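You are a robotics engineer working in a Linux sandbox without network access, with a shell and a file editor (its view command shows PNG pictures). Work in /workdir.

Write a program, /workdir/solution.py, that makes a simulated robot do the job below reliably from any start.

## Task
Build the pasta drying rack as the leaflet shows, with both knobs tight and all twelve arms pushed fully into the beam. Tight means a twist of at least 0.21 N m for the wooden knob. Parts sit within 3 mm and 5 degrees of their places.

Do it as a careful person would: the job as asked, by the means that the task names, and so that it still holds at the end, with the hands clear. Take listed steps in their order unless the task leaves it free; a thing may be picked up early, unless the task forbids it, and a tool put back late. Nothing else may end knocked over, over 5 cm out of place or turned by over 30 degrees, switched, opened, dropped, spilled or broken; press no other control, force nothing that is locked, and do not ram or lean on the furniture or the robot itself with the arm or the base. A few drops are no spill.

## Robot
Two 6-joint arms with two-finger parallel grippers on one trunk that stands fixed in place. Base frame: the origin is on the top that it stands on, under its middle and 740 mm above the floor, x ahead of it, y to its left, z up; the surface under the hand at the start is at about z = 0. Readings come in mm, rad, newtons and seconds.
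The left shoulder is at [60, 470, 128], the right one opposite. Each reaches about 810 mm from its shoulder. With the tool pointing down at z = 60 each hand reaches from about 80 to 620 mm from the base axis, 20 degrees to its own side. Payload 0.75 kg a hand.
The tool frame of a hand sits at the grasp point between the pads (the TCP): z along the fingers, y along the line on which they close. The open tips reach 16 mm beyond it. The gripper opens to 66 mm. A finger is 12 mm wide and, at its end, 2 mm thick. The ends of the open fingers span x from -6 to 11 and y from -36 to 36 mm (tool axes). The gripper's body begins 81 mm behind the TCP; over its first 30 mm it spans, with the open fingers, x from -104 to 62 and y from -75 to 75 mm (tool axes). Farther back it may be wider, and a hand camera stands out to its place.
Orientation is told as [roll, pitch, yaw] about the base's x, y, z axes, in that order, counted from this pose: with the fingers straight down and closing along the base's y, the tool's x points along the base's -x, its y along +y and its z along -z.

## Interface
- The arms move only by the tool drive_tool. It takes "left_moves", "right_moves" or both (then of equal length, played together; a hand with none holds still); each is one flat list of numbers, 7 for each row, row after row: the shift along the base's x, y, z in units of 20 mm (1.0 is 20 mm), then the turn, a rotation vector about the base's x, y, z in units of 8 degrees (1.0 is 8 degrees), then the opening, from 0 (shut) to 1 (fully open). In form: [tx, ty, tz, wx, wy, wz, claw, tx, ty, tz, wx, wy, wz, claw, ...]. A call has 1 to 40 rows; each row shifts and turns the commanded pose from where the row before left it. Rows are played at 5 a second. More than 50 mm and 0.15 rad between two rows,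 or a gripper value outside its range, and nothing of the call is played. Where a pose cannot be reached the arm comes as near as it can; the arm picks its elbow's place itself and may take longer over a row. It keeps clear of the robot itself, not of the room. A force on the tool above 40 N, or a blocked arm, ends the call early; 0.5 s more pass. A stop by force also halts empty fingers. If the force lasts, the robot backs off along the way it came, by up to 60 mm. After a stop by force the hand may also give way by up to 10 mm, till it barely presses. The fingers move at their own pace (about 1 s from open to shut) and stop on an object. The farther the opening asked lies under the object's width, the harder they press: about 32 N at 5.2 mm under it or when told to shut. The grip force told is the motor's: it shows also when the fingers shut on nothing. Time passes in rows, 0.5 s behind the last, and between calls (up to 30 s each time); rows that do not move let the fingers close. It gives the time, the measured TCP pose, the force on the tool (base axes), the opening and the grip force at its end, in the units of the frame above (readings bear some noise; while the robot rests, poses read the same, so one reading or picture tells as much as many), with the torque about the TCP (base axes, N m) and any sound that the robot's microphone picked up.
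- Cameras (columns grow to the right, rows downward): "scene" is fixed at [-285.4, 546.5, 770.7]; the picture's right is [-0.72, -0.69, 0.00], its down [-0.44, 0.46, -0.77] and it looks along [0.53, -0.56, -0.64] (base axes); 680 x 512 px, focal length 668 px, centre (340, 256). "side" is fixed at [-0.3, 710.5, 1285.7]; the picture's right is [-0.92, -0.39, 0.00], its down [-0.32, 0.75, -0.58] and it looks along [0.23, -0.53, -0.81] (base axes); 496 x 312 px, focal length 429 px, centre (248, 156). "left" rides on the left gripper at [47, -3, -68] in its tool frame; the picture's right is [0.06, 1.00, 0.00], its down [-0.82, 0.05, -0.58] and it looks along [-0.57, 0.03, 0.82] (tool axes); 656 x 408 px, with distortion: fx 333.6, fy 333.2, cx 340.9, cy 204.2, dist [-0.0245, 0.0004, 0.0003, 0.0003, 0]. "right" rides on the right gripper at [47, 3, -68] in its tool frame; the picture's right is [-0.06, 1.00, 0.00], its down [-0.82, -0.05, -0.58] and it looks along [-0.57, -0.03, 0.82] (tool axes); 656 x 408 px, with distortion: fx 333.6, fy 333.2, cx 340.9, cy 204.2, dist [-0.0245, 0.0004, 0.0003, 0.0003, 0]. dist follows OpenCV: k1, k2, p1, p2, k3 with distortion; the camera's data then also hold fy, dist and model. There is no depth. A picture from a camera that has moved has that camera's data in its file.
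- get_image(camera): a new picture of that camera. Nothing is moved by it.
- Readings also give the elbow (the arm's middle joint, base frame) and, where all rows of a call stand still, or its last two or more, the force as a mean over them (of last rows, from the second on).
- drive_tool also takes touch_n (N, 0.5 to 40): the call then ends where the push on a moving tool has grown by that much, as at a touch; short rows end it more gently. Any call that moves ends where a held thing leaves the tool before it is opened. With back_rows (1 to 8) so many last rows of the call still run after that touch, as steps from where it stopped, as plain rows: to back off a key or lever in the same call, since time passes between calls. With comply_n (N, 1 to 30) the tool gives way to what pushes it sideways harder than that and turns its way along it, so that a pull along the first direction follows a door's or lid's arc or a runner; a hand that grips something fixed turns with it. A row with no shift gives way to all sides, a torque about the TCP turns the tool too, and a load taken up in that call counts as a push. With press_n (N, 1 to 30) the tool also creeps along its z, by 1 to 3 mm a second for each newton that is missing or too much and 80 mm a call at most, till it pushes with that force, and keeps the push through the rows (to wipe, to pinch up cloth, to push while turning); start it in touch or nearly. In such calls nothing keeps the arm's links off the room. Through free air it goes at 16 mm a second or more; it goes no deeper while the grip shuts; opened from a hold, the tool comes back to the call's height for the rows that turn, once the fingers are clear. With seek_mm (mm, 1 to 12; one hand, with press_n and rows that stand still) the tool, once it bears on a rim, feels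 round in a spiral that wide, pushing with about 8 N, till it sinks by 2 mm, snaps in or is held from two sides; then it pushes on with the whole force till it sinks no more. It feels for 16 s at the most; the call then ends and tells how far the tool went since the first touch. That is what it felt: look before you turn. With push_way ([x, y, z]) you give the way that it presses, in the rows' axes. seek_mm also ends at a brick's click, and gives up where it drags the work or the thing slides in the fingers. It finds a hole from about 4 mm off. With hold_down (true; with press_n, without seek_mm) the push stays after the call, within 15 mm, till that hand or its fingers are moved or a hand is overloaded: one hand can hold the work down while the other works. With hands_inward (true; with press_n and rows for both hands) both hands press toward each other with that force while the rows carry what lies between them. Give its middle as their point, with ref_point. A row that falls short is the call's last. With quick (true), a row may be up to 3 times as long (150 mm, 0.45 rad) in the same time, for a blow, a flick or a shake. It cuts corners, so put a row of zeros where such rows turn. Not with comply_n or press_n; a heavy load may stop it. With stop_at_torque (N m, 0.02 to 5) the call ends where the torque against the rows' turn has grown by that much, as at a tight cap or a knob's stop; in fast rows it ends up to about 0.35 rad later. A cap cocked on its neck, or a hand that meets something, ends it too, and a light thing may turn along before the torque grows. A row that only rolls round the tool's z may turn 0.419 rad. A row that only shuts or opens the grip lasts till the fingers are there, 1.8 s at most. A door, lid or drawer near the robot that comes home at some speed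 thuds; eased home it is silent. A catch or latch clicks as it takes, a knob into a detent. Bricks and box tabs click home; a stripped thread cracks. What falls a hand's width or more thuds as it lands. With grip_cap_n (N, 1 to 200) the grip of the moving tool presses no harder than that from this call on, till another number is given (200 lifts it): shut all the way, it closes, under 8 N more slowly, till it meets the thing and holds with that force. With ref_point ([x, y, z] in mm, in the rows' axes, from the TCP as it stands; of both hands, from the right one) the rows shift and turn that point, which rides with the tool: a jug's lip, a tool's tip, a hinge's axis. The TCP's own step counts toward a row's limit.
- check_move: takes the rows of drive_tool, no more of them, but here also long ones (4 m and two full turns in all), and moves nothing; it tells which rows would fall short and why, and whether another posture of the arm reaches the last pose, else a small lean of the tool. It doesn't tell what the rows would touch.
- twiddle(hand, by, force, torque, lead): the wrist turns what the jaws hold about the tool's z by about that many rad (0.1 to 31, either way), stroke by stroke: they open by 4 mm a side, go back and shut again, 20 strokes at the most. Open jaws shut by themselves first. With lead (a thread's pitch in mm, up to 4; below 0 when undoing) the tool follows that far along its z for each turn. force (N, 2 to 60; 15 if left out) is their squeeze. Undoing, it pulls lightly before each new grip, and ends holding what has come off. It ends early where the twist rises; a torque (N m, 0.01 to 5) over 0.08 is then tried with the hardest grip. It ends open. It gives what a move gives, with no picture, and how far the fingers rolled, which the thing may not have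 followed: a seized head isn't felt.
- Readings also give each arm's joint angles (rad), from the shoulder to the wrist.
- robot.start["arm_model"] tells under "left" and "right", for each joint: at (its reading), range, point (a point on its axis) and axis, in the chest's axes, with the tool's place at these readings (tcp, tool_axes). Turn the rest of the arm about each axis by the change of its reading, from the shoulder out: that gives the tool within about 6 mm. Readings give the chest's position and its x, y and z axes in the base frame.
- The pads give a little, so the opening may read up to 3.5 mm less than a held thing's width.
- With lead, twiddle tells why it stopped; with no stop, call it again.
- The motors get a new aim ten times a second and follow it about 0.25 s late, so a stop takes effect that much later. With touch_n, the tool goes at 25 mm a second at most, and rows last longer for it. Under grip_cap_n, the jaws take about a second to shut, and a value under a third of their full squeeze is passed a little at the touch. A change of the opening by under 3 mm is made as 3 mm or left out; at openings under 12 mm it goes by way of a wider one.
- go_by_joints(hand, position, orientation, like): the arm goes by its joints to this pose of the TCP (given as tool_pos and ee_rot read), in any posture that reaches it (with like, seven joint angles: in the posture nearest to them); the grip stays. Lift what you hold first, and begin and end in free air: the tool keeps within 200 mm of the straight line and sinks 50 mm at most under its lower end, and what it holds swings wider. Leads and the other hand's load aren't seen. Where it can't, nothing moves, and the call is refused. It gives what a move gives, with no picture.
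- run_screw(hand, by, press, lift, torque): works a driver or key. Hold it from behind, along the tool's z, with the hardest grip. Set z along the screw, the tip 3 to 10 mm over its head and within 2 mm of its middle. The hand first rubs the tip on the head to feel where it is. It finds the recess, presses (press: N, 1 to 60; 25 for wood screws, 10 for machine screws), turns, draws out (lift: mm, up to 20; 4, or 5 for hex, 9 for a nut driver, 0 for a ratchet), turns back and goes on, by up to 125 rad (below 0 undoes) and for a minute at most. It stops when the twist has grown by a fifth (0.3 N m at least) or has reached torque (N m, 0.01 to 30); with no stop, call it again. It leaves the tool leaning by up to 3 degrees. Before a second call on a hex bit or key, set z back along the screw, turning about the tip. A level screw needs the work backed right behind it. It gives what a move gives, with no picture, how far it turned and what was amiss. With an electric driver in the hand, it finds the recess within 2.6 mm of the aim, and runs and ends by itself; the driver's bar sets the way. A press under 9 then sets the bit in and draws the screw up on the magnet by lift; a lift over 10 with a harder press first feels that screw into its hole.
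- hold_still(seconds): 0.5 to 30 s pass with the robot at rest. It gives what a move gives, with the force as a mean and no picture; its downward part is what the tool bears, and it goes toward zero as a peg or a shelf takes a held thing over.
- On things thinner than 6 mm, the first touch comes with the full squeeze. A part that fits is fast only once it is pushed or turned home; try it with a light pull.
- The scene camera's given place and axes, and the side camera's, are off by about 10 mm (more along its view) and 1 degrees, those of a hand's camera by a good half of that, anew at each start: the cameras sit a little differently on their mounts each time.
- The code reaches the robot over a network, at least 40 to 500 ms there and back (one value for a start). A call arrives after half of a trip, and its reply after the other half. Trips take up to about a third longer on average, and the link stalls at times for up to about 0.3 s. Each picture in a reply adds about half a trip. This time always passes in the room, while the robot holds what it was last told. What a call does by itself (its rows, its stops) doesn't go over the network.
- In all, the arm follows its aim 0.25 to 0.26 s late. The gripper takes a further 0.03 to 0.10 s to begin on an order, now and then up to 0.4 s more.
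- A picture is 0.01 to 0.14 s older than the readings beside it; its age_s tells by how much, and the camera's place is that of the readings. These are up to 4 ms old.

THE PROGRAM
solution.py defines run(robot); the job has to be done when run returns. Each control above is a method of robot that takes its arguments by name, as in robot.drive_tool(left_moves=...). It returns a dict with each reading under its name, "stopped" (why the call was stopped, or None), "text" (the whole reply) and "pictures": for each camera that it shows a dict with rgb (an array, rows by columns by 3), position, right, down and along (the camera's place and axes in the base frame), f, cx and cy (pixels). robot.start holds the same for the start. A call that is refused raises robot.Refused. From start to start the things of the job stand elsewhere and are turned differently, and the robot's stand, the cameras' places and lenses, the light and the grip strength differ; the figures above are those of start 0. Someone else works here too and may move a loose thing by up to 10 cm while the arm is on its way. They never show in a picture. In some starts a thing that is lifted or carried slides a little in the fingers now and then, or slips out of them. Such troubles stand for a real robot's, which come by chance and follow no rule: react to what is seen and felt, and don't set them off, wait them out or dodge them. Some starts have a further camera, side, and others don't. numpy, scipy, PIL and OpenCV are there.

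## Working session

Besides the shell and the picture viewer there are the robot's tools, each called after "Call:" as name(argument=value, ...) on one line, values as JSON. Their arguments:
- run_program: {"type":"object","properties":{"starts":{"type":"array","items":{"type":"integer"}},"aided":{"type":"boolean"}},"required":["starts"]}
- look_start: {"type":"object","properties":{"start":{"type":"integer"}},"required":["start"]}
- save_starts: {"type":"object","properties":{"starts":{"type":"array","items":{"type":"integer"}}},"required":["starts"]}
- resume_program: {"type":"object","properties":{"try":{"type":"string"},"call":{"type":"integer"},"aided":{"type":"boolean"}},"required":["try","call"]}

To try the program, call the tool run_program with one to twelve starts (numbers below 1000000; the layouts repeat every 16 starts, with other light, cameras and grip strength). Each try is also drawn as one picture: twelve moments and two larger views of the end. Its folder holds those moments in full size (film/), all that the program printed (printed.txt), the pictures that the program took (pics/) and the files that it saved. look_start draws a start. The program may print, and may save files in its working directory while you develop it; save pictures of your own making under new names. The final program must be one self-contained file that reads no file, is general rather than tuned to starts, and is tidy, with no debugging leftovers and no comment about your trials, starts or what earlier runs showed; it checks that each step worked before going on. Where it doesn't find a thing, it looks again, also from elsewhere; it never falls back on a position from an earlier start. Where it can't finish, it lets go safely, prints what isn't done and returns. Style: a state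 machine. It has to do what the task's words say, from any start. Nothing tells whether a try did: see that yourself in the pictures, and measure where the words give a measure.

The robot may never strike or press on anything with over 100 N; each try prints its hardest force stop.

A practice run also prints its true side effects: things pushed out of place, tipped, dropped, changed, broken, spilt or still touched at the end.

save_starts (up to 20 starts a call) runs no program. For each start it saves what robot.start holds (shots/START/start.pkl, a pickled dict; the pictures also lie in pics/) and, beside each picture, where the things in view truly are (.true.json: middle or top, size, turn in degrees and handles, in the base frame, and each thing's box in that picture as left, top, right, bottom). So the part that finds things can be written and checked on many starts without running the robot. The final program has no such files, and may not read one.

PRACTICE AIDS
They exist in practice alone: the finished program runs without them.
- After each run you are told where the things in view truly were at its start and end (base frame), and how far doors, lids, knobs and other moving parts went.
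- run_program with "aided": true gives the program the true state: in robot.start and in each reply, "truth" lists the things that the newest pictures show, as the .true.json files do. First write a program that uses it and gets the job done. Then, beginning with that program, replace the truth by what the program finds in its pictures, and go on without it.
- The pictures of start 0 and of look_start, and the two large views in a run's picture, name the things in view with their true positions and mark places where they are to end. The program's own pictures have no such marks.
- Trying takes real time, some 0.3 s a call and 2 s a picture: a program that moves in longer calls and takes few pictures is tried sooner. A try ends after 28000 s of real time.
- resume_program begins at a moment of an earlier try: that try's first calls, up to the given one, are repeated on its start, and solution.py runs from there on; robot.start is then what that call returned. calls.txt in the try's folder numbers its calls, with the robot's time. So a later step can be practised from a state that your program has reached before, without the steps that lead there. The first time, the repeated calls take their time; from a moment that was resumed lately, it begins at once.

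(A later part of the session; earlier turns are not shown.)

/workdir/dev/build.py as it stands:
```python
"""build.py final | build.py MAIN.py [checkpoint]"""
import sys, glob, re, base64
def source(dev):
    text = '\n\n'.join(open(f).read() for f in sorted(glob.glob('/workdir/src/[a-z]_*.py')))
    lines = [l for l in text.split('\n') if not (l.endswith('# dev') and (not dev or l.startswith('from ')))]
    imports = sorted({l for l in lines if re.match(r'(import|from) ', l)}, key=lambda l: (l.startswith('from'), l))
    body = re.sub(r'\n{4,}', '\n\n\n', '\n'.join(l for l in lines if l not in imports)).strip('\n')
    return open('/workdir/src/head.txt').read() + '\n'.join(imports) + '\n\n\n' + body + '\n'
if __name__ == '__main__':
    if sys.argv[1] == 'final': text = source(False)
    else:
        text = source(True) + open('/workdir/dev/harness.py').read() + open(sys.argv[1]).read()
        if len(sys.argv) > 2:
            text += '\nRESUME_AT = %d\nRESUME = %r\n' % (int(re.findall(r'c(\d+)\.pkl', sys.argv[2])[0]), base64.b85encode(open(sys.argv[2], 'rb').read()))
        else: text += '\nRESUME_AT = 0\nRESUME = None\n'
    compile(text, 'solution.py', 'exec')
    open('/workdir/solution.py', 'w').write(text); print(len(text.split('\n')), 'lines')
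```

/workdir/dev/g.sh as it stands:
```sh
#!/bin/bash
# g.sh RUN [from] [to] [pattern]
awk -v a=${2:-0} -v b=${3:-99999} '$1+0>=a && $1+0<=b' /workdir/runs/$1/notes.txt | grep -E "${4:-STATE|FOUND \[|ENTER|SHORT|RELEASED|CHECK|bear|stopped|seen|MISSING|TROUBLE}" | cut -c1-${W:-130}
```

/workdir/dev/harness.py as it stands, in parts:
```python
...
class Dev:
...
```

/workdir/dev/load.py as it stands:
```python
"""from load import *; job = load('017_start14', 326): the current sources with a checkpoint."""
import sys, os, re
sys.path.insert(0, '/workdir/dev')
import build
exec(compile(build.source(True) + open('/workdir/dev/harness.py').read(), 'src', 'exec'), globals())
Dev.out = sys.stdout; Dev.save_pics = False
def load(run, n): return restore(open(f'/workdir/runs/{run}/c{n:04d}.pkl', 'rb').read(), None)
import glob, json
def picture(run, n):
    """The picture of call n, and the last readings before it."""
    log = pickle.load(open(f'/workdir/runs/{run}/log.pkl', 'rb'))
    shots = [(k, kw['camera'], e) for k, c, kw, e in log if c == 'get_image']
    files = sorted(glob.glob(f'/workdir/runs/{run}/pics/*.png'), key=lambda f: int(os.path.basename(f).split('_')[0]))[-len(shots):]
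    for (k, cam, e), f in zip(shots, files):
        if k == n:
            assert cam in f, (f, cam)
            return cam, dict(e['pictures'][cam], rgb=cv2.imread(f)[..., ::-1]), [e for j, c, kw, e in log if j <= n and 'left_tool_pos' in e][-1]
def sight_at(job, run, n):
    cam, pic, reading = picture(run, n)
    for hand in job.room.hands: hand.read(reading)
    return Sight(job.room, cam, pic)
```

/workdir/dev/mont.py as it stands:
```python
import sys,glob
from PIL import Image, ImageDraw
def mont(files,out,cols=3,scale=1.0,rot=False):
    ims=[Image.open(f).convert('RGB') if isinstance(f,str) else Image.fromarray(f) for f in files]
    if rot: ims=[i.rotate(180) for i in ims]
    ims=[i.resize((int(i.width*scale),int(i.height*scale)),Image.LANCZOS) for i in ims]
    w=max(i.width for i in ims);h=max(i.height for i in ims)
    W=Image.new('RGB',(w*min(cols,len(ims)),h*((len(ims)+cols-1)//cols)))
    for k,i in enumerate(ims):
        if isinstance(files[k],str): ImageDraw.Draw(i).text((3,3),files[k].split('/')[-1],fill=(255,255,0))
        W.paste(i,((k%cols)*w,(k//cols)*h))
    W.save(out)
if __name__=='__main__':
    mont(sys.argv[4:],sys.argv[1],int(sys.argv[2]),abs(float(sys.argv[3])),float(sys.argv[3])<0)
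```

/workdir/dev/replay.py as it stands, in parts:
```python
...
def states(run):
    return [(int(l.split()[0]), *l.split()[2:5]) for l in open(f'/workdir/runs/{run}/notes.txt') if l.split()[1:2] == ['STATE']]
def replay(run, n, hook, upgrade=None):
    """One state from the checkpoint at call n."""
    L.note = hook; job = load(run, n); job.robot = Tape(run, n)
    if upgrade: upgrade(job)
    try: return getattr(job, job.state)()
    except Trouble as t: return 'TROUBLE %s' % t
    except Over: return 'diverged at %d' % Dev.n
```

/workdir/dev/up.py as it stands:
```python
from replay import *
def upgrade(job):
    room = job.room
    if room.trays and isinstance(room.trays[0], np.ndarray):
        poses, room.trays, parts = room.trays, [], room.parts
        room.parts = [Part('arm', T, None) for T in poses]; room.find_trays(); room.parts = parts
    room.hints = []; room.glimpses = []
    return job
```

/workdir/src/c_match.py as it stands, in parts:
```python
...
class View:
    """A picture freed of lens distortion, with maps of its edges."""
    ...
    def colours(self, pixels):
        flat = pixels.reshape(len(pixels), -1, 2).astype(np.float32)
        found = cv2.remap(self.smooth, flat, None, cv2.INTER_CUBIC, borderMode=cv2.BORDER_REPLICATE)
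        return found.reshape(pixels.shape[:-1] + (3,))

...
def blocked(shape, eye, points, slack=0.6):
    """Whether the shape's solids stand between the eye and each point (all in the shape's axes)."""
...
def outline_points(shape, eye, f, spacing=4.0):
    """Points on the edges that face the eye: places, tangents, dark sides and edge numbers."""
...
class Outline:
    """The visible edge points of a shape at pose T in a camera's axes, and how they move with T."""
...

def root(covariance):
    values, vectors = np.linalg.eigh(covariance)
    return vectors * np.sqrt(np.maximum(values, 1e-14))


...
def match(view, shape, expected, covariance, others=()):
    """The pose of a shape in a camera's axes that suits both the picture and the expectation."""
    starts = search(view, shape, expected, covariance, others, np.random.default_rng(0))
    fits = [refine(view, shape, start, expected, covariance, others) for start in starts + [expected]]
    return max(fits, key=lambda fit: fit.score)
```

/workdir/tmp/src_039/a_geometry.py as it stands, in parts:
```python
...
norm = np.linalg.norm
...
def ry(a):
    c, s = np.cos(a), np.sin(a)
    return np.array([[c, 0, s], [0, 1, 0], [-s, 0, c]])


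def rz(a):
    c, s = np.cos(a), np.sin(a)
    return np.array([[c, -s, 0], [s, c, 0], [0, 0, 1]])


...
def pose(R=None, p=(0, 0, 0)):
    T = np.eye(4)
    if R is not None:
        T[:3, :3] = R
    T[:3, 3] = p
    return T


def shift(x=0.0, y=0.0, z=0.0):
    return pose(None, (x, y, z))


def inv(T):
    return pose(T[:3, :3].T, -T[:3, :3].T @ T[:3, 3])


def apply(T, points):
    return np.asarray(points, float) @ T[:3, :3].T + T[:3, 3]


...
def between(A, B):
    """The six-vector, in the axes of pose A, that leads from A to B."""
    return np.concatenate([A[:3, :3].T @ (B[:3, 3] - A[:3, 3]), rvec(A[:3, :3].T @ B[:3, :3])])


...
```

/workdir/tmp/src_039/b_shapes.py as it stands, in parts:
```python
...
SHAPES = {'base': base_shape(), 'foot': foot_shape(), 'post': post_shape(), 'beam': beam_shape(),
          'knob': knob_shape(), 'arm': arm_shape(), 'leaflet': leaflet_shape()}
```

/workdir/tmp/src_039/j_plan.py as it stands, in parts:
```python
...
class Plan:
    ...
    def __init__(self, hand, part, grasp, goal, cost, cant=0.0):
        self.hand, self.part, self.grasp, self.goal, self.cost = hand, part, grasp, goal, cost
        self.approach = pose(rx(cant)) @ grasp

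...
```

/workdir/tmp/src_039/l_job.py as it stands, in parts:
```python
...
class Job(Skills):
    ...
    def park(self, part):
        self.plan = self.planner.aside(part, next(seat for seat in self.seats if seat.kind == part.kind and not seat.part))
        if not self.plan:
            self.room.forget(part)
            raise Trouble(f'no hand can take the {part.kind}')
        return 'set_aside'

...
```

View /workdir/runs/039_start31/film.png

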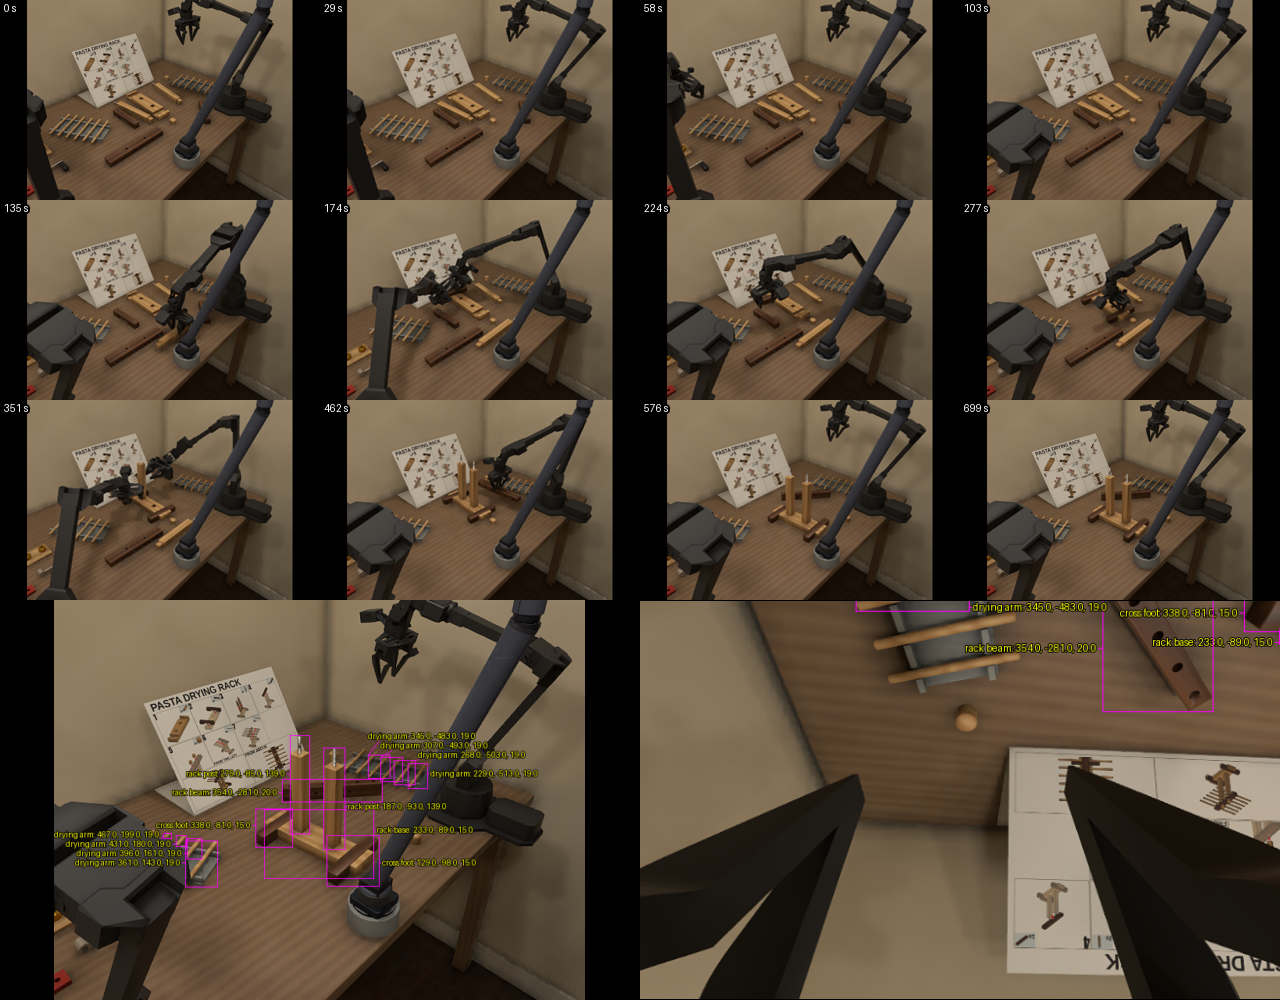

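```bash
cd /workdir; W=330 dev/g.sh 039_start31 258 268 "drive_tool|settle|follow.*beam" | cut -c1-330 | tail -16; echo; W=120 dev/g.sh 039_start30 200 420 "STATE (insert|fasten) beam|ENTER beam|seen|TROUBLE" | tail -32
```

```text
258   follow right beam 11 n47 s0.99 ok  [-0.8 -0.2 -0.8 | -0.0 0.1 -0.1] chi 3
259 drive_tool {'right_moves': 32} t537.8 p[311.1, -303.2, 91.8] F[0.7, 0.9, 4.7] M[-0.27, 0.26, 0.04] gap66.1 
260   follow right beam 11 n129 s1.00 ok  [-0.4 -0.2 -0.1 | 0.0 0.1 0.1] chi 2
261 drive_tool {'right_moves': 5} t540.3 p[304.7, -304.8, 52.2] F[1.1, 1.0, 4.7] M[-0.22, 0.29, 0.07] gap58.0 
261   settle right [0.2 0.2 0.0 | -0.4 -0.2 -0.1]
262   follow right beam 11 n119 s0.99 ok  [-0.0 0.4 0.4 | -0.0 0.0 0.1] chi 2
263 drive_tool {'right_moves': 5} t542.7 p[299.8, -305.3, 25.0] F[1.7, 0.1, 4.1] M[-0.18, 0.28, 0.1] gap58.0 
263   settle right [-0.2 0.9 -2.0 | 0.1 -0.0 -0.0]
264 drive_tool {'right_moves': 1} t543.7 p[299.4, -304.3, 22.9] F[0.1, -0.1, 4.6] M[-0.21, 0.28, 0.14] gap58.0 
264   settle right [0.2 -0.2 -0.1 | 0.1 -0.1 -0.1]
265 drive_tool {'right_moves': 1} t545.1 p[298.9, -304.3, 22.3] F[4.7, 1.1, 7.0] M[-0.37, 0.46, 0.15] gap39.5 
266 drive_tool {'right_moves': 6} t547.1 p[297.8, -304.7, 82.6] F[0.5, 0.5, -10.0] M[0.22, -0.27, -0.05] gap39.5 
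267 drive_tool {'right_moves': 26} t550.6 p[338.2, -274.5, 255.8] F[0.3, 0.6, 1.5] M[-0.19, 0.05, -0.01] gap0.0 stopped in row 11 (right hand): the held thing left the tool; the commanded pose is now the measured one
268 drive_tool {'right_moves': 1} t551.7 p[338.2, -274.5, 255.8] F[0.2, -0.4, 1.0] M[-0.1, 0.06, -0.02] gap0.0 

224 STATE insert beam 4
228   seen [1.6 1.2 26.8 | 0.1 19.3 -1.8]
231   seen [2.9 -0.4 10.1 | -0.2 19.7 0.1]
238   seen [-4.5 -2.4 -4.9 | -0.5 0.0 0.4]
238 ENTER beam [-4.5 -2.4 -4.9 | -0.5 0.0 0.4]
241   seen [-3.5 -1.2 10.6 | -0.1 -0.2 -3.0]
244   seen [2.1 -0.8 8.1 | -0.2 19.5 -0.0]
251   seen [-5.1 -1.6 -5.6 | -0.5 -0.1 0.3]
251 ENTER beam [-5.1 -1.6 -5.6 | -0.5 -0.1 0.3]
254   seen [-5.7 0.5 10.5 | 0.0 -0.4 1.9]
257   seen [1.3 -0.7 7.7 | -0.1 19.6 0.2]
265   seen [-4.9 -2.6 -6.3 | -0.5 -0.0 0.3]
265 ENTER beam [-4.9 -2.6 -6.3 | -0.5 -0.0 0.3]
268   seen [-6.2 -1.3 9.9 | 0.1 -0.3 -2.5]
271   seen [1.2 -0.5 7.8 | -0.1 19.5 -0.3]
279   seen [-4.9 -2.3 -5.5 | -0.5 0.2 0.2]
279 ENTER beam [-4.9 -2.3 -5.5 | -0.5 0.2 0.2]
282   seen [-4.7 -0.4 8.7 | -0.4 -0.2 -0.4]
282 TROUBLE the beam does not go in
305 STATE insert beam 4
309   seen [1.4 -0.0 26.8 | -0.4 18.9 -0.2]
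312   seen [2.6 0.5 10.9 | 0.2 19.8 -0.6]
320   seen [-4.3 -1.9 -5.1 | -0.8 0.2 0.1]
320 ENTER beam [-4.3 -1.9 -5.1 | -0.8 0.2 0.1]
323   seen [-2.1 -0.8 10.1 | -0.2 0.0 -2.5]
326   seen [2.4 -0.1 8.0 | -0.1 19.5 -0.6]
333   seen [-1.0 -0.4 -5.0 | -0.6 0.2 -1.3]
333 ENTER beam [-1.0 -0.4 -5.0 | -0.6 0.2 -1.3]
333 STATE fasten beam 4
358   seen [-0.5 -0.1 30.0 | -0.3 15.3 -0.9]
361   seen [2.8 0.5 11.3 | -0.2 15.0 -0.2]
370   seen [-0.4 -0.0 -5.4 | -0.1 -0.0 1.1]
```

```bash
cd /workdir && n=$(grep "STATE mend" runs/039_start28/notes.txt | cut -d' ' -f1); echo $n; W=150 dev/g.sh 039_start28 $((n-40)) $((n+45)) "STATE|CHECK|slide|ENTER" | sed 's/np.float64//g'; echo; grep CHECK runs/039_start28/notes.txt | tail -14 | sed 's/np.float64//g' | cut -c1-100
```

```text
1021
988 STATE insert arm 17
1003 ENTER arm [0.4 -3.2 -9.1 | -0.3 1.0 -0.5]
1006   slide False yielded 0.2 depth 18.7
1006 STATE fasten arm 17
1009   slide False yielded -0.0 depth 24.4
1012 STATE check arm 17
1015 CHECK arm True [8.4 -0.4 0.0 | 0.0 -0.0 0.1] short 8.4 +- 0.7 {1: (0.6427318791456743)}
1017 CHECK arm True [-2.1 0.9 -0.1 | 0.0 -0.0 -4.4] short -2.1 +- 0.5 {1: (0.6374400958748572)}
1019 CHECK arm False [7.2 -0.0 0.4 | 0.0 0.0 0.0] short 7.2 +- 4.0 False
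1021 CHECK arm True [12.8 0.6 0.4 | -0.0 -0.0 0.1] short 12.8 +- 0.6 {1: (0.6960224428808797)}
1021 STATE mend arm 17
1023 STATE recover arm 17
1026 STATE choose arm 17
1026 STATE check arm 17
1028 CHECK arm True [-1.7 0.7 0.1 | -0.0 0.0 2.7] short -1.7 +- 0.6 {1: (0.5904402875884456)}
1028 STATE choose arm 17
1028 STATE fetch arm 18
1042 STATE insert arm 18
1057 ENTER arm [2.7 -3.1 -8.4 | 0.4 0.4 -0.3]

1028 CHECK arm True [-1.7 0.7 0.1 | -0.0 0.0 2.7] short -1.7 +- 0.6 {1: (0.5904402875884456)}
1132 CHECK arm True [0.2 0.1 -0.0 | 0.0 0.0 1.5] short 0.2 +- 0.6 {1: (1.0)}
1135 CHECK arm True [-0.1 -0.2 -0.1 | -0.0 0.1 0.0] short -0.1 +- 0.8 {1: (1.0)}
1137 CHECK arm True [0.2 -0.2 -0.1 | -0.0 0.2 -0.5] short 0.2 +- 0.7 {1: (1.0)}
1139 CHECK arm True [0.3 0.1 -0.1 | -0.0 0.1 0.9] short 0.3 +- 0.5 {1: (0.8985300542048978)}
1141 CHECK arm True [0.9 0.3 -0.1 | -0.0 0.1 0.1] short 0.9 +- 0.5 {1: (1.0)}
1143 CHECK arm True [0.5 -0.1 -0.1 | -0.0 0.1 0.4] short 0.5 +- 0.5 {1: (1.0)}
1145 CHECK arm True [1.4 -0.0 -0.1 | -0.0 0.2 0.6] short 1.4 +- 0.7 {1: (1.0)}
1148 CHECK arm True [1.9 -0.6 -0.1 | -0.0 0.1 2.8] short 1.9 +- 0.7 {1: (1.0)}
1150 CHECK arm True [1.3 -0.5 -0.1 | 0.0 0.1 0.2] short 1.3 +- 0.7 {1: (1.0)}
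1152 CHECK arm True [0.9 -0.8 -0.1 | 0.0 0.1 -0.4] short 0.9 +- 0.6 {1: (0.9628060700390181)}
1154 CHECK arm True [0.9 -0.8 -0.1 | 0.0 -0.0 -1.0] short 0.9 +- 0.6 {1: (1.0)}
1156 CHECK arm True [-3.2 0.7 0.1 | -0.0 0.0 -0.3] short -3.2 +- 0.5 {1: (0.7581151245055098)}
1158 CHECK arm True [1.3 -0.1 -0.1 | -0.0 0.1 1.8] short 1.3 +- 0.7 {1: (1.0)}
```

```bash
cd /workdir && R=runs/039_start28; python3 dev/mont.py tmp/m.png 2 0.7 $R/v1008_*.jpg $R/v1009_*.jpg $R/v1015_*.jpg $R/v1017_*.jpg; W=110 dev/g.sh 039_start28 975 1010 "follow.*(arm 2[0-9]|arm 3[0-9]).*WIDER|follow.*beam|seen|gap[0-9]\." | cut -c1-120
```

```text
975   follow right beam 11 n86 s0.91 ok  [1.2 -8.0 -1.7 | 1.2 -0.1 0.2] chi 9
978   follow right arm 28 n73 s0.83 ok WIDER [-3.4 8.7 0.3 | 0.0 0.0 -0.2] chi 5
987 drive_tool {'right_moves': 1} t1675.2 p[570.2, -575.8, 23.7] F[-4.7, 3.5, 25.2] M[-0.16, 0.25, 0.0] gap8.4
988 drive_tool {'right_moves': 7} t1677.3 p[562.2, -581.2, 62.0] F[3.1, -0.3, -8.1] M[-0.08, -0.28, 0.14] gap8
989 drive_tool {'right_moves': 30} t1684.2 p[313.3, -178.0, 265.8] F[5.1, 1.6, 4.1] M[-0.12, 0.09, 0.14] gap8.
991   follow left beam 11 n128 s0.91 ok  [0.7 -1.1 -0.9 | 0.2 0.3 -0.5] chi 12
992   follow right beam 11 n104 s0.87 ok  [-0.4 1.5 -1.7 | -0.1 -0.2 0.3] chi 11
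992   seen [-14.0 1.7 19.5 | 0.5 11.7 -0.6]
993 drive_tool {'right_moves': 4} t1691.6 p[310.2, -168.3, 254.2] F[-1.0, -0.9, 3.9] M[-0.12, -0.05, 0.04] gap
994   follow left beam 11 n132 s0.89 ok WIDER [1.4 -0.7 0.1 | 0.2 0.2 -0.7] chi 8
995   follow right beam 11 n84 s0.89 ok  [0.0 1.6 0.6 | 0.1 0.1 -0.1] chi 8
995   seen [-6.1 -0.3 8.9 | -0.4 14.9 0.6]
996 drive_tool {'right_moves': 1} t1693.9 p[309.4, -168.3, 249.7] F[0.7, 0.2, 3.8] M[-0.17, 0.05, 0.22] gap8.4
997 drive_tool {'right_moves': 6} t1695.9 p[306.5, -154.0, 253.0] F[-5.9, -5.1, -1.7] M[-0.06, 0.1, 0.21] gap8
998 drive_tool {'right_moves': 1} t1696.8 p[308.2, -152.7, 251.9] F[-5.1, -3.7, -1.7] M[-0.15, 0.09, 0.25] gap
999 drive_tool {'right_moves': 4} t1698.4 p[304.3, -153.3, 249.2] F[8.0, 3.0, -0.2] M[0.09, 0.22, 0.21] gap8.4
1000 drive_tool {'right_moves': 4} t1699.9 p[306.0, -153.1, 246.8] F[-1.8, -1.5, 2.1] M[0.06, 0.17, 0.18] gap8
1001 drive_tool {'right_moves': 18} t1704.3 p[305.6, -146.0, 262.2] F[-6.9, -4.9, -4.4] M[0.21, -0.16, -0.13] 
1002   follow left beam 11 n130 s0.90 ok  [1.3 -0.6 -0.3 | 0.1 0.4 -0.4] chi 6
1003   follow right beam 11 n89 s0.92 ok  [-0.2 1.0 -0.9 | 0.0 -0.2 0.2] chi 4
1003   seen [0.4 -3.2 -9.1 | -0.3 1.0 -0.5]
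1004 drive_tool {'right_moves': 4} t1707.2 p[304.7, -136.5, 265.0] F[-5.9, -5.6, -3.5] M[0.0, 0.24, 0.14] gap8
1005   follow left beam 11 n130 s0.88 ok  [0.9 -0.7 -0.2 | 0.4 0.2 -0.0] chi 4
1006   follow right beam 11 n129 s0.91 ok  [0.4 0.5 -0.7 | -0.2 -0.2 -0.0] chi 4
1006   seen [-2.2 -3.2 -18.7 | -0.3 1.0 -0.6]
1007 drive_tool {'right_moves': 4} t1710.3 p[304.1, -131.0, 266.4] F[-6.1, -5.9, -3.5] M[0.01, 0.18, 0.11] gap
1008   follow left beam 11 n131 s0.90 ok  [1.4 -0.2 -0.3 | 0.2 0.3 -0.6] chi 7
1009   follow right beam 11 n147 s0.87 ok  [0.6 1.0 -0.2 | 0.0 -0.3 0.1] chi 7
1009   seen [-3.4 -3.3 -24.4 | -0.4 1.0 -0.7]
1010 drive_tool {'right_moves': 1} t1712.7 p[304.3, -130.7, 266.4] F[3.2, 3.8, 1.1] M[-0.2, 0.09, 0.1] gap8.4 
```

View /workdir/tmp/m.png

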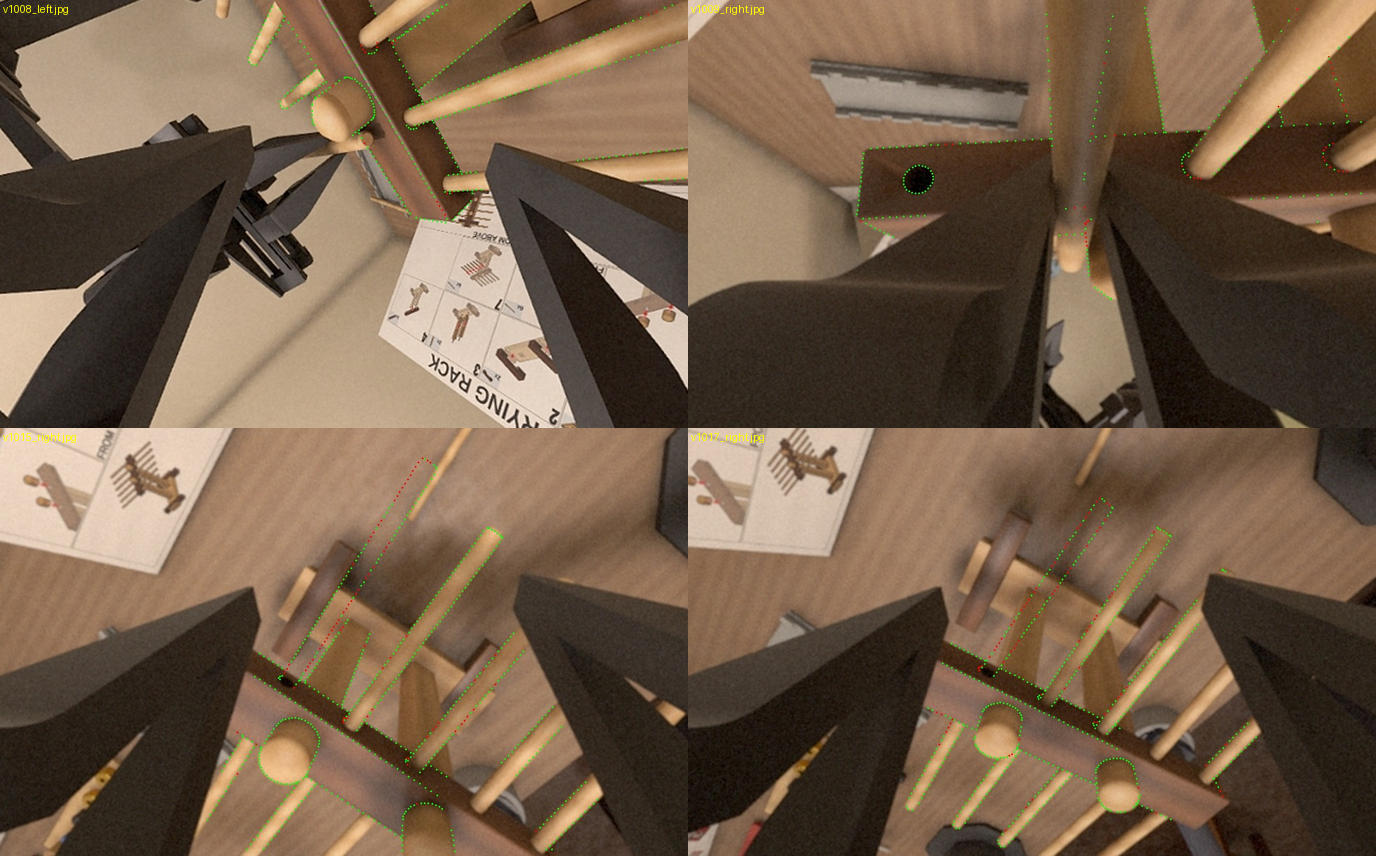

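```bash
cd /workdir && R=runs/039_start28; W=110 dev/g.sh 039_start28 976 1028 "follow.*arm 28|settle|STATE" ; python3 dev/mont.py tmp/m.png 2 0.7 $R/v0978_*.jpg $R/v098[0-4]_*.jpg $R/v0992_*.jpg $R/v0994_*.jpg
```

```text
978   follow right arm 28 n73 s0.83 ok WIDER [-3.4 8.7 0.3 | 0.0 0.0 -0.2] chi 5
979   settle right [-1.1 0.5 -1.0 | -0.1 0.2 0.0]
980   follow right arm 28 n69 s0.82 ok  [0.3 -0.0 0.1 | 0.0 0.1 0.2] chi 2
981   settle right [-1.0 -3.8 -5.0 | 0.1 0.1 -0.2]
982   settle right [-2.1 -2.7 -5.1 | 0.5 0.2 -0.8]
983   settle right [-2.3 -2.5 -5.0 | 0.5 0.3 -0.8]
984   settle right [-2.3 -2.5 -4.9 | -0.0 0.3 -0.7]
985   settle right [-2.4 -2.1 -5.0 | 0.0 0.4 -0.5]
986   settle right [-2.4 -2.0 -4.8 | 0.0 0.5 -0.4]
988 STATE insert arm 17
991   follow left arm 28 n19 s0.70 ok  [-0.5 -0.3 -3.5 | -0.0 -2.2 -0.0] chi 12
992   follow right arm 28 n43 s0.81 ok  [0.8 0.0 -0.0 | -0.0 -0.5 -0.5] chi 4
995   follow right arm 28 n43 s0.76 ok  [0.0 0.0 0.1 | -0.0 -0.1 -0.1] chi 2
995   settle right [0.3 -0.1 -3.1 | 0.1 0.6 -0.3]
996   settle right [0.7 -0.2 1.2 | 0.0 0.0 -0.0]
1003   follow right arm 28 n34 s0.81 ok  [0.0 0.1 0.0 | 0.0 0.0 0.1] chi 1
1006   follow right arm 28 n32 s0.89 ok  [0.0 0.1 0.1 | 0.0 -0.0 0.0] chi 1
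1006 STATE fasten arm 17
1009   follow right arm 28 n31 s0.91 ok  [0.0 0.1 0.0 | 0.0 -0.0 -0.0] chi 1
1012 STATE check arm 17
1015   follow right arm 28 n121 s0.68 ok  [9.1 -0.9 0.1 | 0.0 -0.1 0.1] chi 8
1017   follow right arm 28 n99 s0.68 ok  [-1.9 -6.2 0.1 | 0.0 -0.0 -4.8] chi 7
1019   follow right arm 28 n120 s0.45 NO  [2.1 -0.2 -0.2 | 0.0 -0.0 0.1] chi 1
1021   follow right arm 28 n123 s0.67 ok  [6.1 0.8 0.2 | 0.0 -0.1 -0.0] chi 4
1021 STATE mend arm 17
1023   follow right arm 28 n62 s0.58 NO  [-0.1 0.2 0.6 | 0.0 -0.0 0.2] chi 2
1023 STATE recover arm 17
1026 STATE choose arm 17
1026 STATE check arm 17
1028   follow right arm 28 n110 s0.71 ok  [-2.0 4.5 -0.1 | -0.0 0.0 2.7] chi 7
1028 STATE choose arm 17
1028 STATE fetch arm 18
```

View /workdir/tmp/m.png

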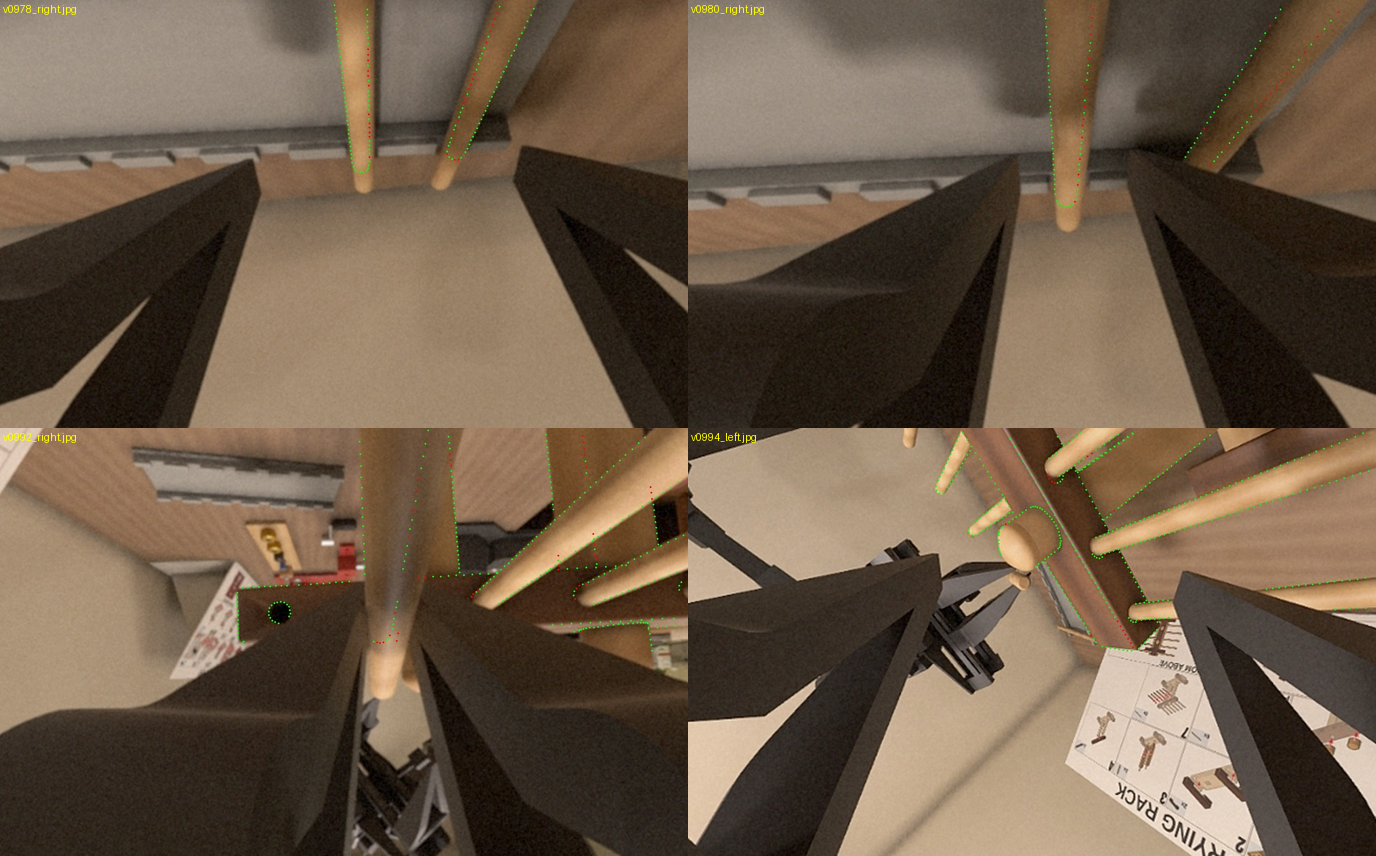

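```bash
cd /workdir/dev && cat > t37.py <<'EOF'
"""Collects the situations in which a part is verified."""
from up import *
import traceback
names = {id(s): k for k, s in SHAPES.items()}
for run in sys.argv[1:]:
    out = []
    for n, state, kind, seat in states(run):
        if state not in ('fetch', 'set_aside', 'check', 'insert'): continue
        got = [0]
        def hook(what, *a):
            if what != 'follow': return
            v, part, fit, T, steady, wider = a; L = sys._getframe(1).f_locals
            f, chain = sys._getframe(2), []
            while f: chain.append(f.f_code.co_name); f = f.f_back
            job = J[0]
            if 'confirm' in chain and L['doubt'] is not None: use = 'confirm'
            elif 'readings' in chain and part is job.seat.part: use = 'gauge'
            elif 'watch' in chain and part is job.plan.part:
                use = 'own' if v.name == job.plan.hand.name else 'helper'
            else: return
            cov = L['covariance']
            if L['doubt'] is not None: node, moved = L['doubt']; cov = cov + L['J'][:, node.index] @ moved @ L['J'][:, node.index].T
            out.append(dict(run=run, n=Dev.n, use=use, kind=part.kind, T=T, fitT=fit.T, cov=cov, steady=steady, support=fit.support, file=job.robot.files[Dev.n],
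                pic=job.robot.log[Dev.n][2]['pictures'][v.name], hidden=zlib.compress(np.packbits(v.hidden).tobytes()),
                others=[(o.kind, inv(o.world) @ v.camera.world) for o in v.room.parts if o is not part and norm(o.place - part.place) < 260]))
            if use == 'own': raise Over
        J = []
        def up2(job):
            upgrade(job); J.append(job); job.room.route = lambda hand, goal: [goal]; job.vantage = lambda hand, *a, **k: hand.q + 0.01
            if job.plan is not None and not hasattr(job.plan, 'approach'): job.plan.approach = job.plan.grasp
        try: replay(run, n, hook, up2)
        except Exception as e: print(run, n, repr(e)[:80])
    pickle.dump(out, open(f'/workdir/tmp/ver_{run}.pkl', 'wb')); print(run, len(out), flush=True)
EOF
(python3 t37.py 038_start{16,17,18,19,20,23} 039_start{28,31} > /tmp/a.txt 2>&1 & python3 t37.py 038_start{21,22,24,25,27} 039_start{29,30} > /tmp/b.txt 2>&1; wait; cat /tmp/a.txt /tmp/b.txt | cut -c1-160 | tail -30)
```

```text
038_start16 49
038_start17 80
038_start18 164
038_start19 120
038_start20 102
038_start23 24
039_start28 97
039_start31 26
038_start21 189
038_start22 137
038_start24 15
038_start25 125
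038_start27 45
039_start29 103
039_start30 107
```

```bash
cd /workdir/dev && cat > ver.py <<'EOF'
from load import *
def view_of(s):
    v = View(dict(s['pic'], rgb=cv2.imread(s['file'])[..., ::-1]))
    v.hidden = np.unpackbits(np.frombuffer(zlib.decompress(s['hidden']), np.uint8))[:v.h * v.w].reshape(v.h, v.w) > 0
    return v
def screens(v, s, T):
    shape = SHAPES[s['kind']]; points = apply(T, outline_points(shape, inv(T)[:3, 3], v.f, 10.0)[0])
    return [(SHAPES[k], b) for k, b in s['others'] if blocked(SHAPES[k], b[:3, 3], apply(b, points), -6).any()]
def cases(s, rng):
    yield 'true', s['T']
    if not s['steady']: return
    T, sg = s['fitT'], rng.choice([-1, 1], 3)
    if s['use'] == 'confirm':
        if s['kind'] != 'knob': yield 'axial', T @ shift(sg[0] * rng.uniform(18, 70))
        yield 'absent', T @ shift(y=sg[1] * (20 if s['kind'] == 'arm' else 60)) @ pose(rz(sg[2] * 0.25))
    elif s['use'] == 'gauge':
        if s['kind'] == 'arm': yield 'absent', T @ shift(y=sg[1] * 23)
    else:
        yield 'axial', T @ shift(sg[0] * rng.uniform(18, 50))
        yield 'absent', T @ pose(ry(sg[1] * 0.4))
def samples(part=None):
    files = sorted(glob.glob('/workdir/tmp/ver_0*.pkl'))
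    for f in files if part is None else files[part::2]:
        yield from pickle.load(open(f, 'rb'))
if __name__ == '__main__':
    out, rng = [], np.random.default_rng(0)
    for s in samples(int(sys.argv[1])):
        v = view_of(s)
        for case, T in cases(s, rng):
            fit = match(v, SHAPES[s['kind']], T, s['cov'], screens(v, s, T))
            if not fit.count: continue
            o = Outline(v, SHAPES[s['kind']], fit.T, screens(v, s, fit.T))
            if o.count < 8: continue
            out.append(dict({k: s[k] for k in ('run', 'n', 'use', 'kind', 'file')}, case=case, support=fit.support, ends=fit.ends, off=between(s['fitT'], fit.T),
                pixels=o.pixels, normals=o.normals, edge=o.edge, end=o.end, bias=o.bias, polarity=o.polarity, points=o.points, T=fit.T, s=s))
    pickle.dump(out, open(f'/workdir/tmp/fits{sys.argv[1]}.pkl', 'wb')); print(len(out))
EOF
time (python3 ver.py 0 & python3 ver.py 1; wait)
cat > t38.py <<'EOF'
from ver import *
import collections
F = pickle.load(open('/workdir/tmp/fits0.pkl', 'rb')) + pickle.load(open('/workdir/tmp/fits1.pkl', 'rb'))
noise = collections.defaultdict(list)
for f in F[::25]:
    v = view_of(f['s']); im = cv2.blur(v.smooth, (1, 4))
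    c = np.sqrt((((im[:, 2:] - im[:, :-2]) / 2 / (im[:, 1:-1] + v.floor)) ** 2).mean(2))[~v.hidden[:, 1:-1]]
    noise[f['run'][-2:]].append(np.percentile(c, [25, 50]))
for k, x in noise.items(): print(k, (np.median(x, 0) * 1000).round(1), end='; ')
EOF
python3 t38.py
```

```text
1571
1825
16 [2.1 4. ]; 18 [3.9 7. ]; 20 [3.1 5.6]; 22 [ 5.9 11.1]; 24 [4.  7.4]; 27 [2.2 4.2]; 29 [2.6 5. ]; 31 [2.4 4.8]; 17 [4.1 7.4]; 19 [3.2 5.9]; 21 [2.8 5.5]; 23 [3.2 5.9]; 25 [3.6 6.3]; 28 [4.  7.1]; 30 [2.3 4.7]; 
real	4m33.253s
user	8m6.803s
sys	0m7.119s
```

```bash
cd /workdir/dev && cat > t39.py <<'EOF'
from ver import *
F = pickle.load(open('/workdir/tmp/fits0.pkl', 'rb')) + pickle.load(open('/workdir/tmp/fits1.pkl', 'rb'))
last = None; offsets = np.arange(-8, 8.01, 0.5)
for f in F:
    if f['file'] != last: v = view_of(f['s']); last = f['file']
    n = f['normals']; t = n[:, ::-1] * [1, -1]
    grid = f['pixels'][:, None, None] + offsets[None, :, None, None] * n[:, None, None] + np.array([-1.4, 0, 1.4])[None, None, :, None] * t[:, None, None]
    f['profile'] = np.log(np.maximum(v.colours(grid).mean(2), 0) + v.floor).astype(np.float32)
pickle.dump(F, open('/workdir/tmp/fits.pkl', 'wb'))
EOF
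python3 t39.py; cat > t40.py <<'EOF'
import pickle, numpy as np, collections, sys
F = pickle.load(open('/workdir/tmp/fits.pkl', 'rb'))
def proven(f, win, thr, base):
    P, e = f['profile'], f['edge']; i = np.arange(len(e))
    W = ((e[:, None] == e) & (np.abs(i[:, None] - i) <= win)).astype(np.float32); W /= W.sum(1, keepdims=True)
    P = np.einsum('ij,jkc->ikc', W, P)
    S = np.sqrt(((P[:, base:] - P[:, :-base]) ** 2).mean(2)); o = np.arange(-8, 8.01, .5)[base // 2:-base // 2]
    peak = np.zeros_like(S, bool); peak[:, 1:-1] = (S[:, 1:-1] >= S[:, 2:]) & (S[:, 1:-1] > S[:, :-2])
    return (S * peak * (np.abs(o) <= 1.0 + 1.5 * f['bias'][:, None])).max(1) > thr
def stats(f, *a):
    if not a: return f['support'], min(f['ends'].values(), default=np.nan)
    p = proven(f, *a); ends = [p[f['end'] == s].mean() for s in (-1, 1) if (f['end'] == s).sum() > 2]
    return p.mean(), min(ends, default=np.nan)
def good(f): return f['case'] == 'true' and f['s']['steady'] and np.linalg.norm(f['off'][:3]) < 4
def bad(f): return f['case'] != 'true' and (np.linalg.norm(f['off'][:3]) > 8 or np.linalg.norm(f['off'][3:]) > .1)
if __name__ == '__main__':
  for a in [(), (2, .04, 4), (2, .06, 4), (2, .09, 4)]:
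    print(a)
    for use, kinds in (('confirm', 'arm'), ('confirm', 'foot post beam'), ('confirm', 'knob'), ('gauge', 'arm'), ('own', 'arm'), ('own', 'foot post beam')):
        G = [f for f in F if f['use'] == use and f['kind'] in kinds]
        def pc(sel, k, q):
            x = np.array([stats(f, *a)[k] for f in G if sel(f)]); x = x[~np.isnan(x)] if len(x) else x
            return ' '.join('%3d' % v for v in 100 * np.percentile(x, q)) if len(x) else '-'
        print('  %-7s %-4s' % (use, kinds[:4]), 'all', pc(good, 0, [1, 3, 10, 50]), '| absent', pc(lambda f: bad(f) and f['case'] == 'absent', 0, [50, 90, 99]),
              '|| ends', pc(good, 1, [1, 3, 10, 50]), '| axial', pc(lambda f: bad(f) and f['case'] == 'axial', 1, [50, 75, 90]))
EOF
python3 t40.py
```

```text
()
  confirm arm  all  79  83  95  99 | absent  62 100 100 || ends  86  90  94 100 | axial  60  74  87
  confirm foot all  87  91  94  98 | absent  40  62  88 || ends  74  81  87  98 | axial  31  51  68
  confirm knob all  61  63  91  99 | absent  33  64  74 || ends - | axial -
  gauge   arm  all  72  85  89  96 | absent  55  66  73 || ends  62  73  88 100 | axial -
  own     arm  all  83  91  94  98 | absent  84  90  98 || ends  73  84  96 100 | axial  90  99 100
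  own     foot all  75  90  93  99 | absent  69  81  85 || ends  58  75  86  99 | axial  48  71  89
(2, 0.04, 4)
  confirm arm  all  61  75  95 100 | absent  36  98 100 || ends  44  76 100 100 | axial  11  57  90
  confirm foot all  80  89  93  97 | absent  17  40  89 || ends  36  66  77 100 | axial   0  11  40
  confirm knob all  55  55  92 100 | absent   0  30  49 || ends - | axial -
  gauge   arm  all  47  71  79  91 | absent  26  37  47 || ends   0  44  87 100 | axial -
  own     arm  all  81  85  91 100 | absent  69  84 100 || ends  23  37 100 100 | axial  91 100 100
  own     foot all  68  84  89  98 | absent  50  77  92 || ends  53  66  74 100 | axial   5  59 100
(2, 0.06, 4)
  confirm arm  all  53  67  90 100 | absent  26  98 100 || ends   3  42  83 100 | axial   0  44  66
  confirm foot all  66  74  86  95 | absent  11  34  76 || ends  20  54  68  97 | axial   0   0  15
  confirm knob all  34  41  81  94 | absent   0  16  30 || ends - | axial -
  gauge   arm  all  41  67  77  89 | absent  19  29  38 || ends   0  21  50 100 | axial -
  own     arm  all  63  72  78  95 | absent  59  78  97 || ends   0   0  72 100 | axial  50 100 100
  own     foot all  65  80  83  97 | absent  46  76  89 || ends  45  55  67 100 | axial   0  53  92
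(2, 0.09, 4)
  confirm arm  all  45  54  83  95 | absent  20  96 100 || ends   0   0  47 100 | axial   0  30  50
  confirm foot all  50  57  72  90 | absent   7  31  65 || ends   0  25  52  91 | axial   0   0   0
  confirm knob all  25  25  48  79 | absent   0   9  23 || ends - | axial -
  gauge   arm  all  29  57  68  84 | absent  14  23  31 || ends   0   0  14 100 | axial -
  own     arm  all  34  42  53  77 | absent  44  70  85 || ends   0   0   0  60 | axial  18  62 100
  own     foot all  50  69  78  93 | absent  40  71  87 || ends  29  31  56  91 | axial   0  41  91
```

```bash
cd /workdir/dev && cat > t41.py <<'EOF'
from t40 import *
from ver import view_of, cv2
def sheet(L, a, name='/workdir/tmp/m.png', cols=5):
    tiles = []
    for f in L:
        v = view_of(f['s']); p = proven(f, *a); lo, hi = f['pixels'].min(0), f['pixels'].max(0); c = (lo + hi) / 2; r = max((hi - lo).max() / 2 + 35, 60); k = 140 / r
        im = cv2.warpAffine((255 * (v.rgb / 255.) ** .75).astype(np.uint8), np.array([[k, 0, 140 - k * c[0]], [0, k, 140 - k * c[1]]]), (280, 280), flags=cv2.INTER_AREA)
        for q, ok in zip((f['pixels'] - c) * k + 140, p): cv2.circle(im, tuple(np.round(q).astype(int).tolist()), 0 if ok else 1, (0, 255, 0) if ok else (255, 0, 0), -1)
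        cv2.putText(im, '%s:%d %s %.2f %.2f' % (f['run'][-2:], f['n'], f['use'][:4], *stats(f, *a)), (2, 13), 0, .45, (255, 255, 0), 1); tiles.append(im)
    while len(tiles) % cols: tiles.append(0 * im)
    cv2.imwrite(name, np.vstack([np.hstack(tiles[i:i + cols]) for i in range(0, len(tiles), cols)])[..., ::-1])
if __name__ == '__main__':
    a = (2, .045, 4)
    G = [f for f in F if good(f) and f['use'] == 'confirm']
    L = [f for f in G if stats(f, *a)[0] < .8 or stats(f, *a)[1] < .6]; print(len(G), len(L))
    sheet(L[:25], a)
EOF
python3 t41.py
```

```text
503 23
```

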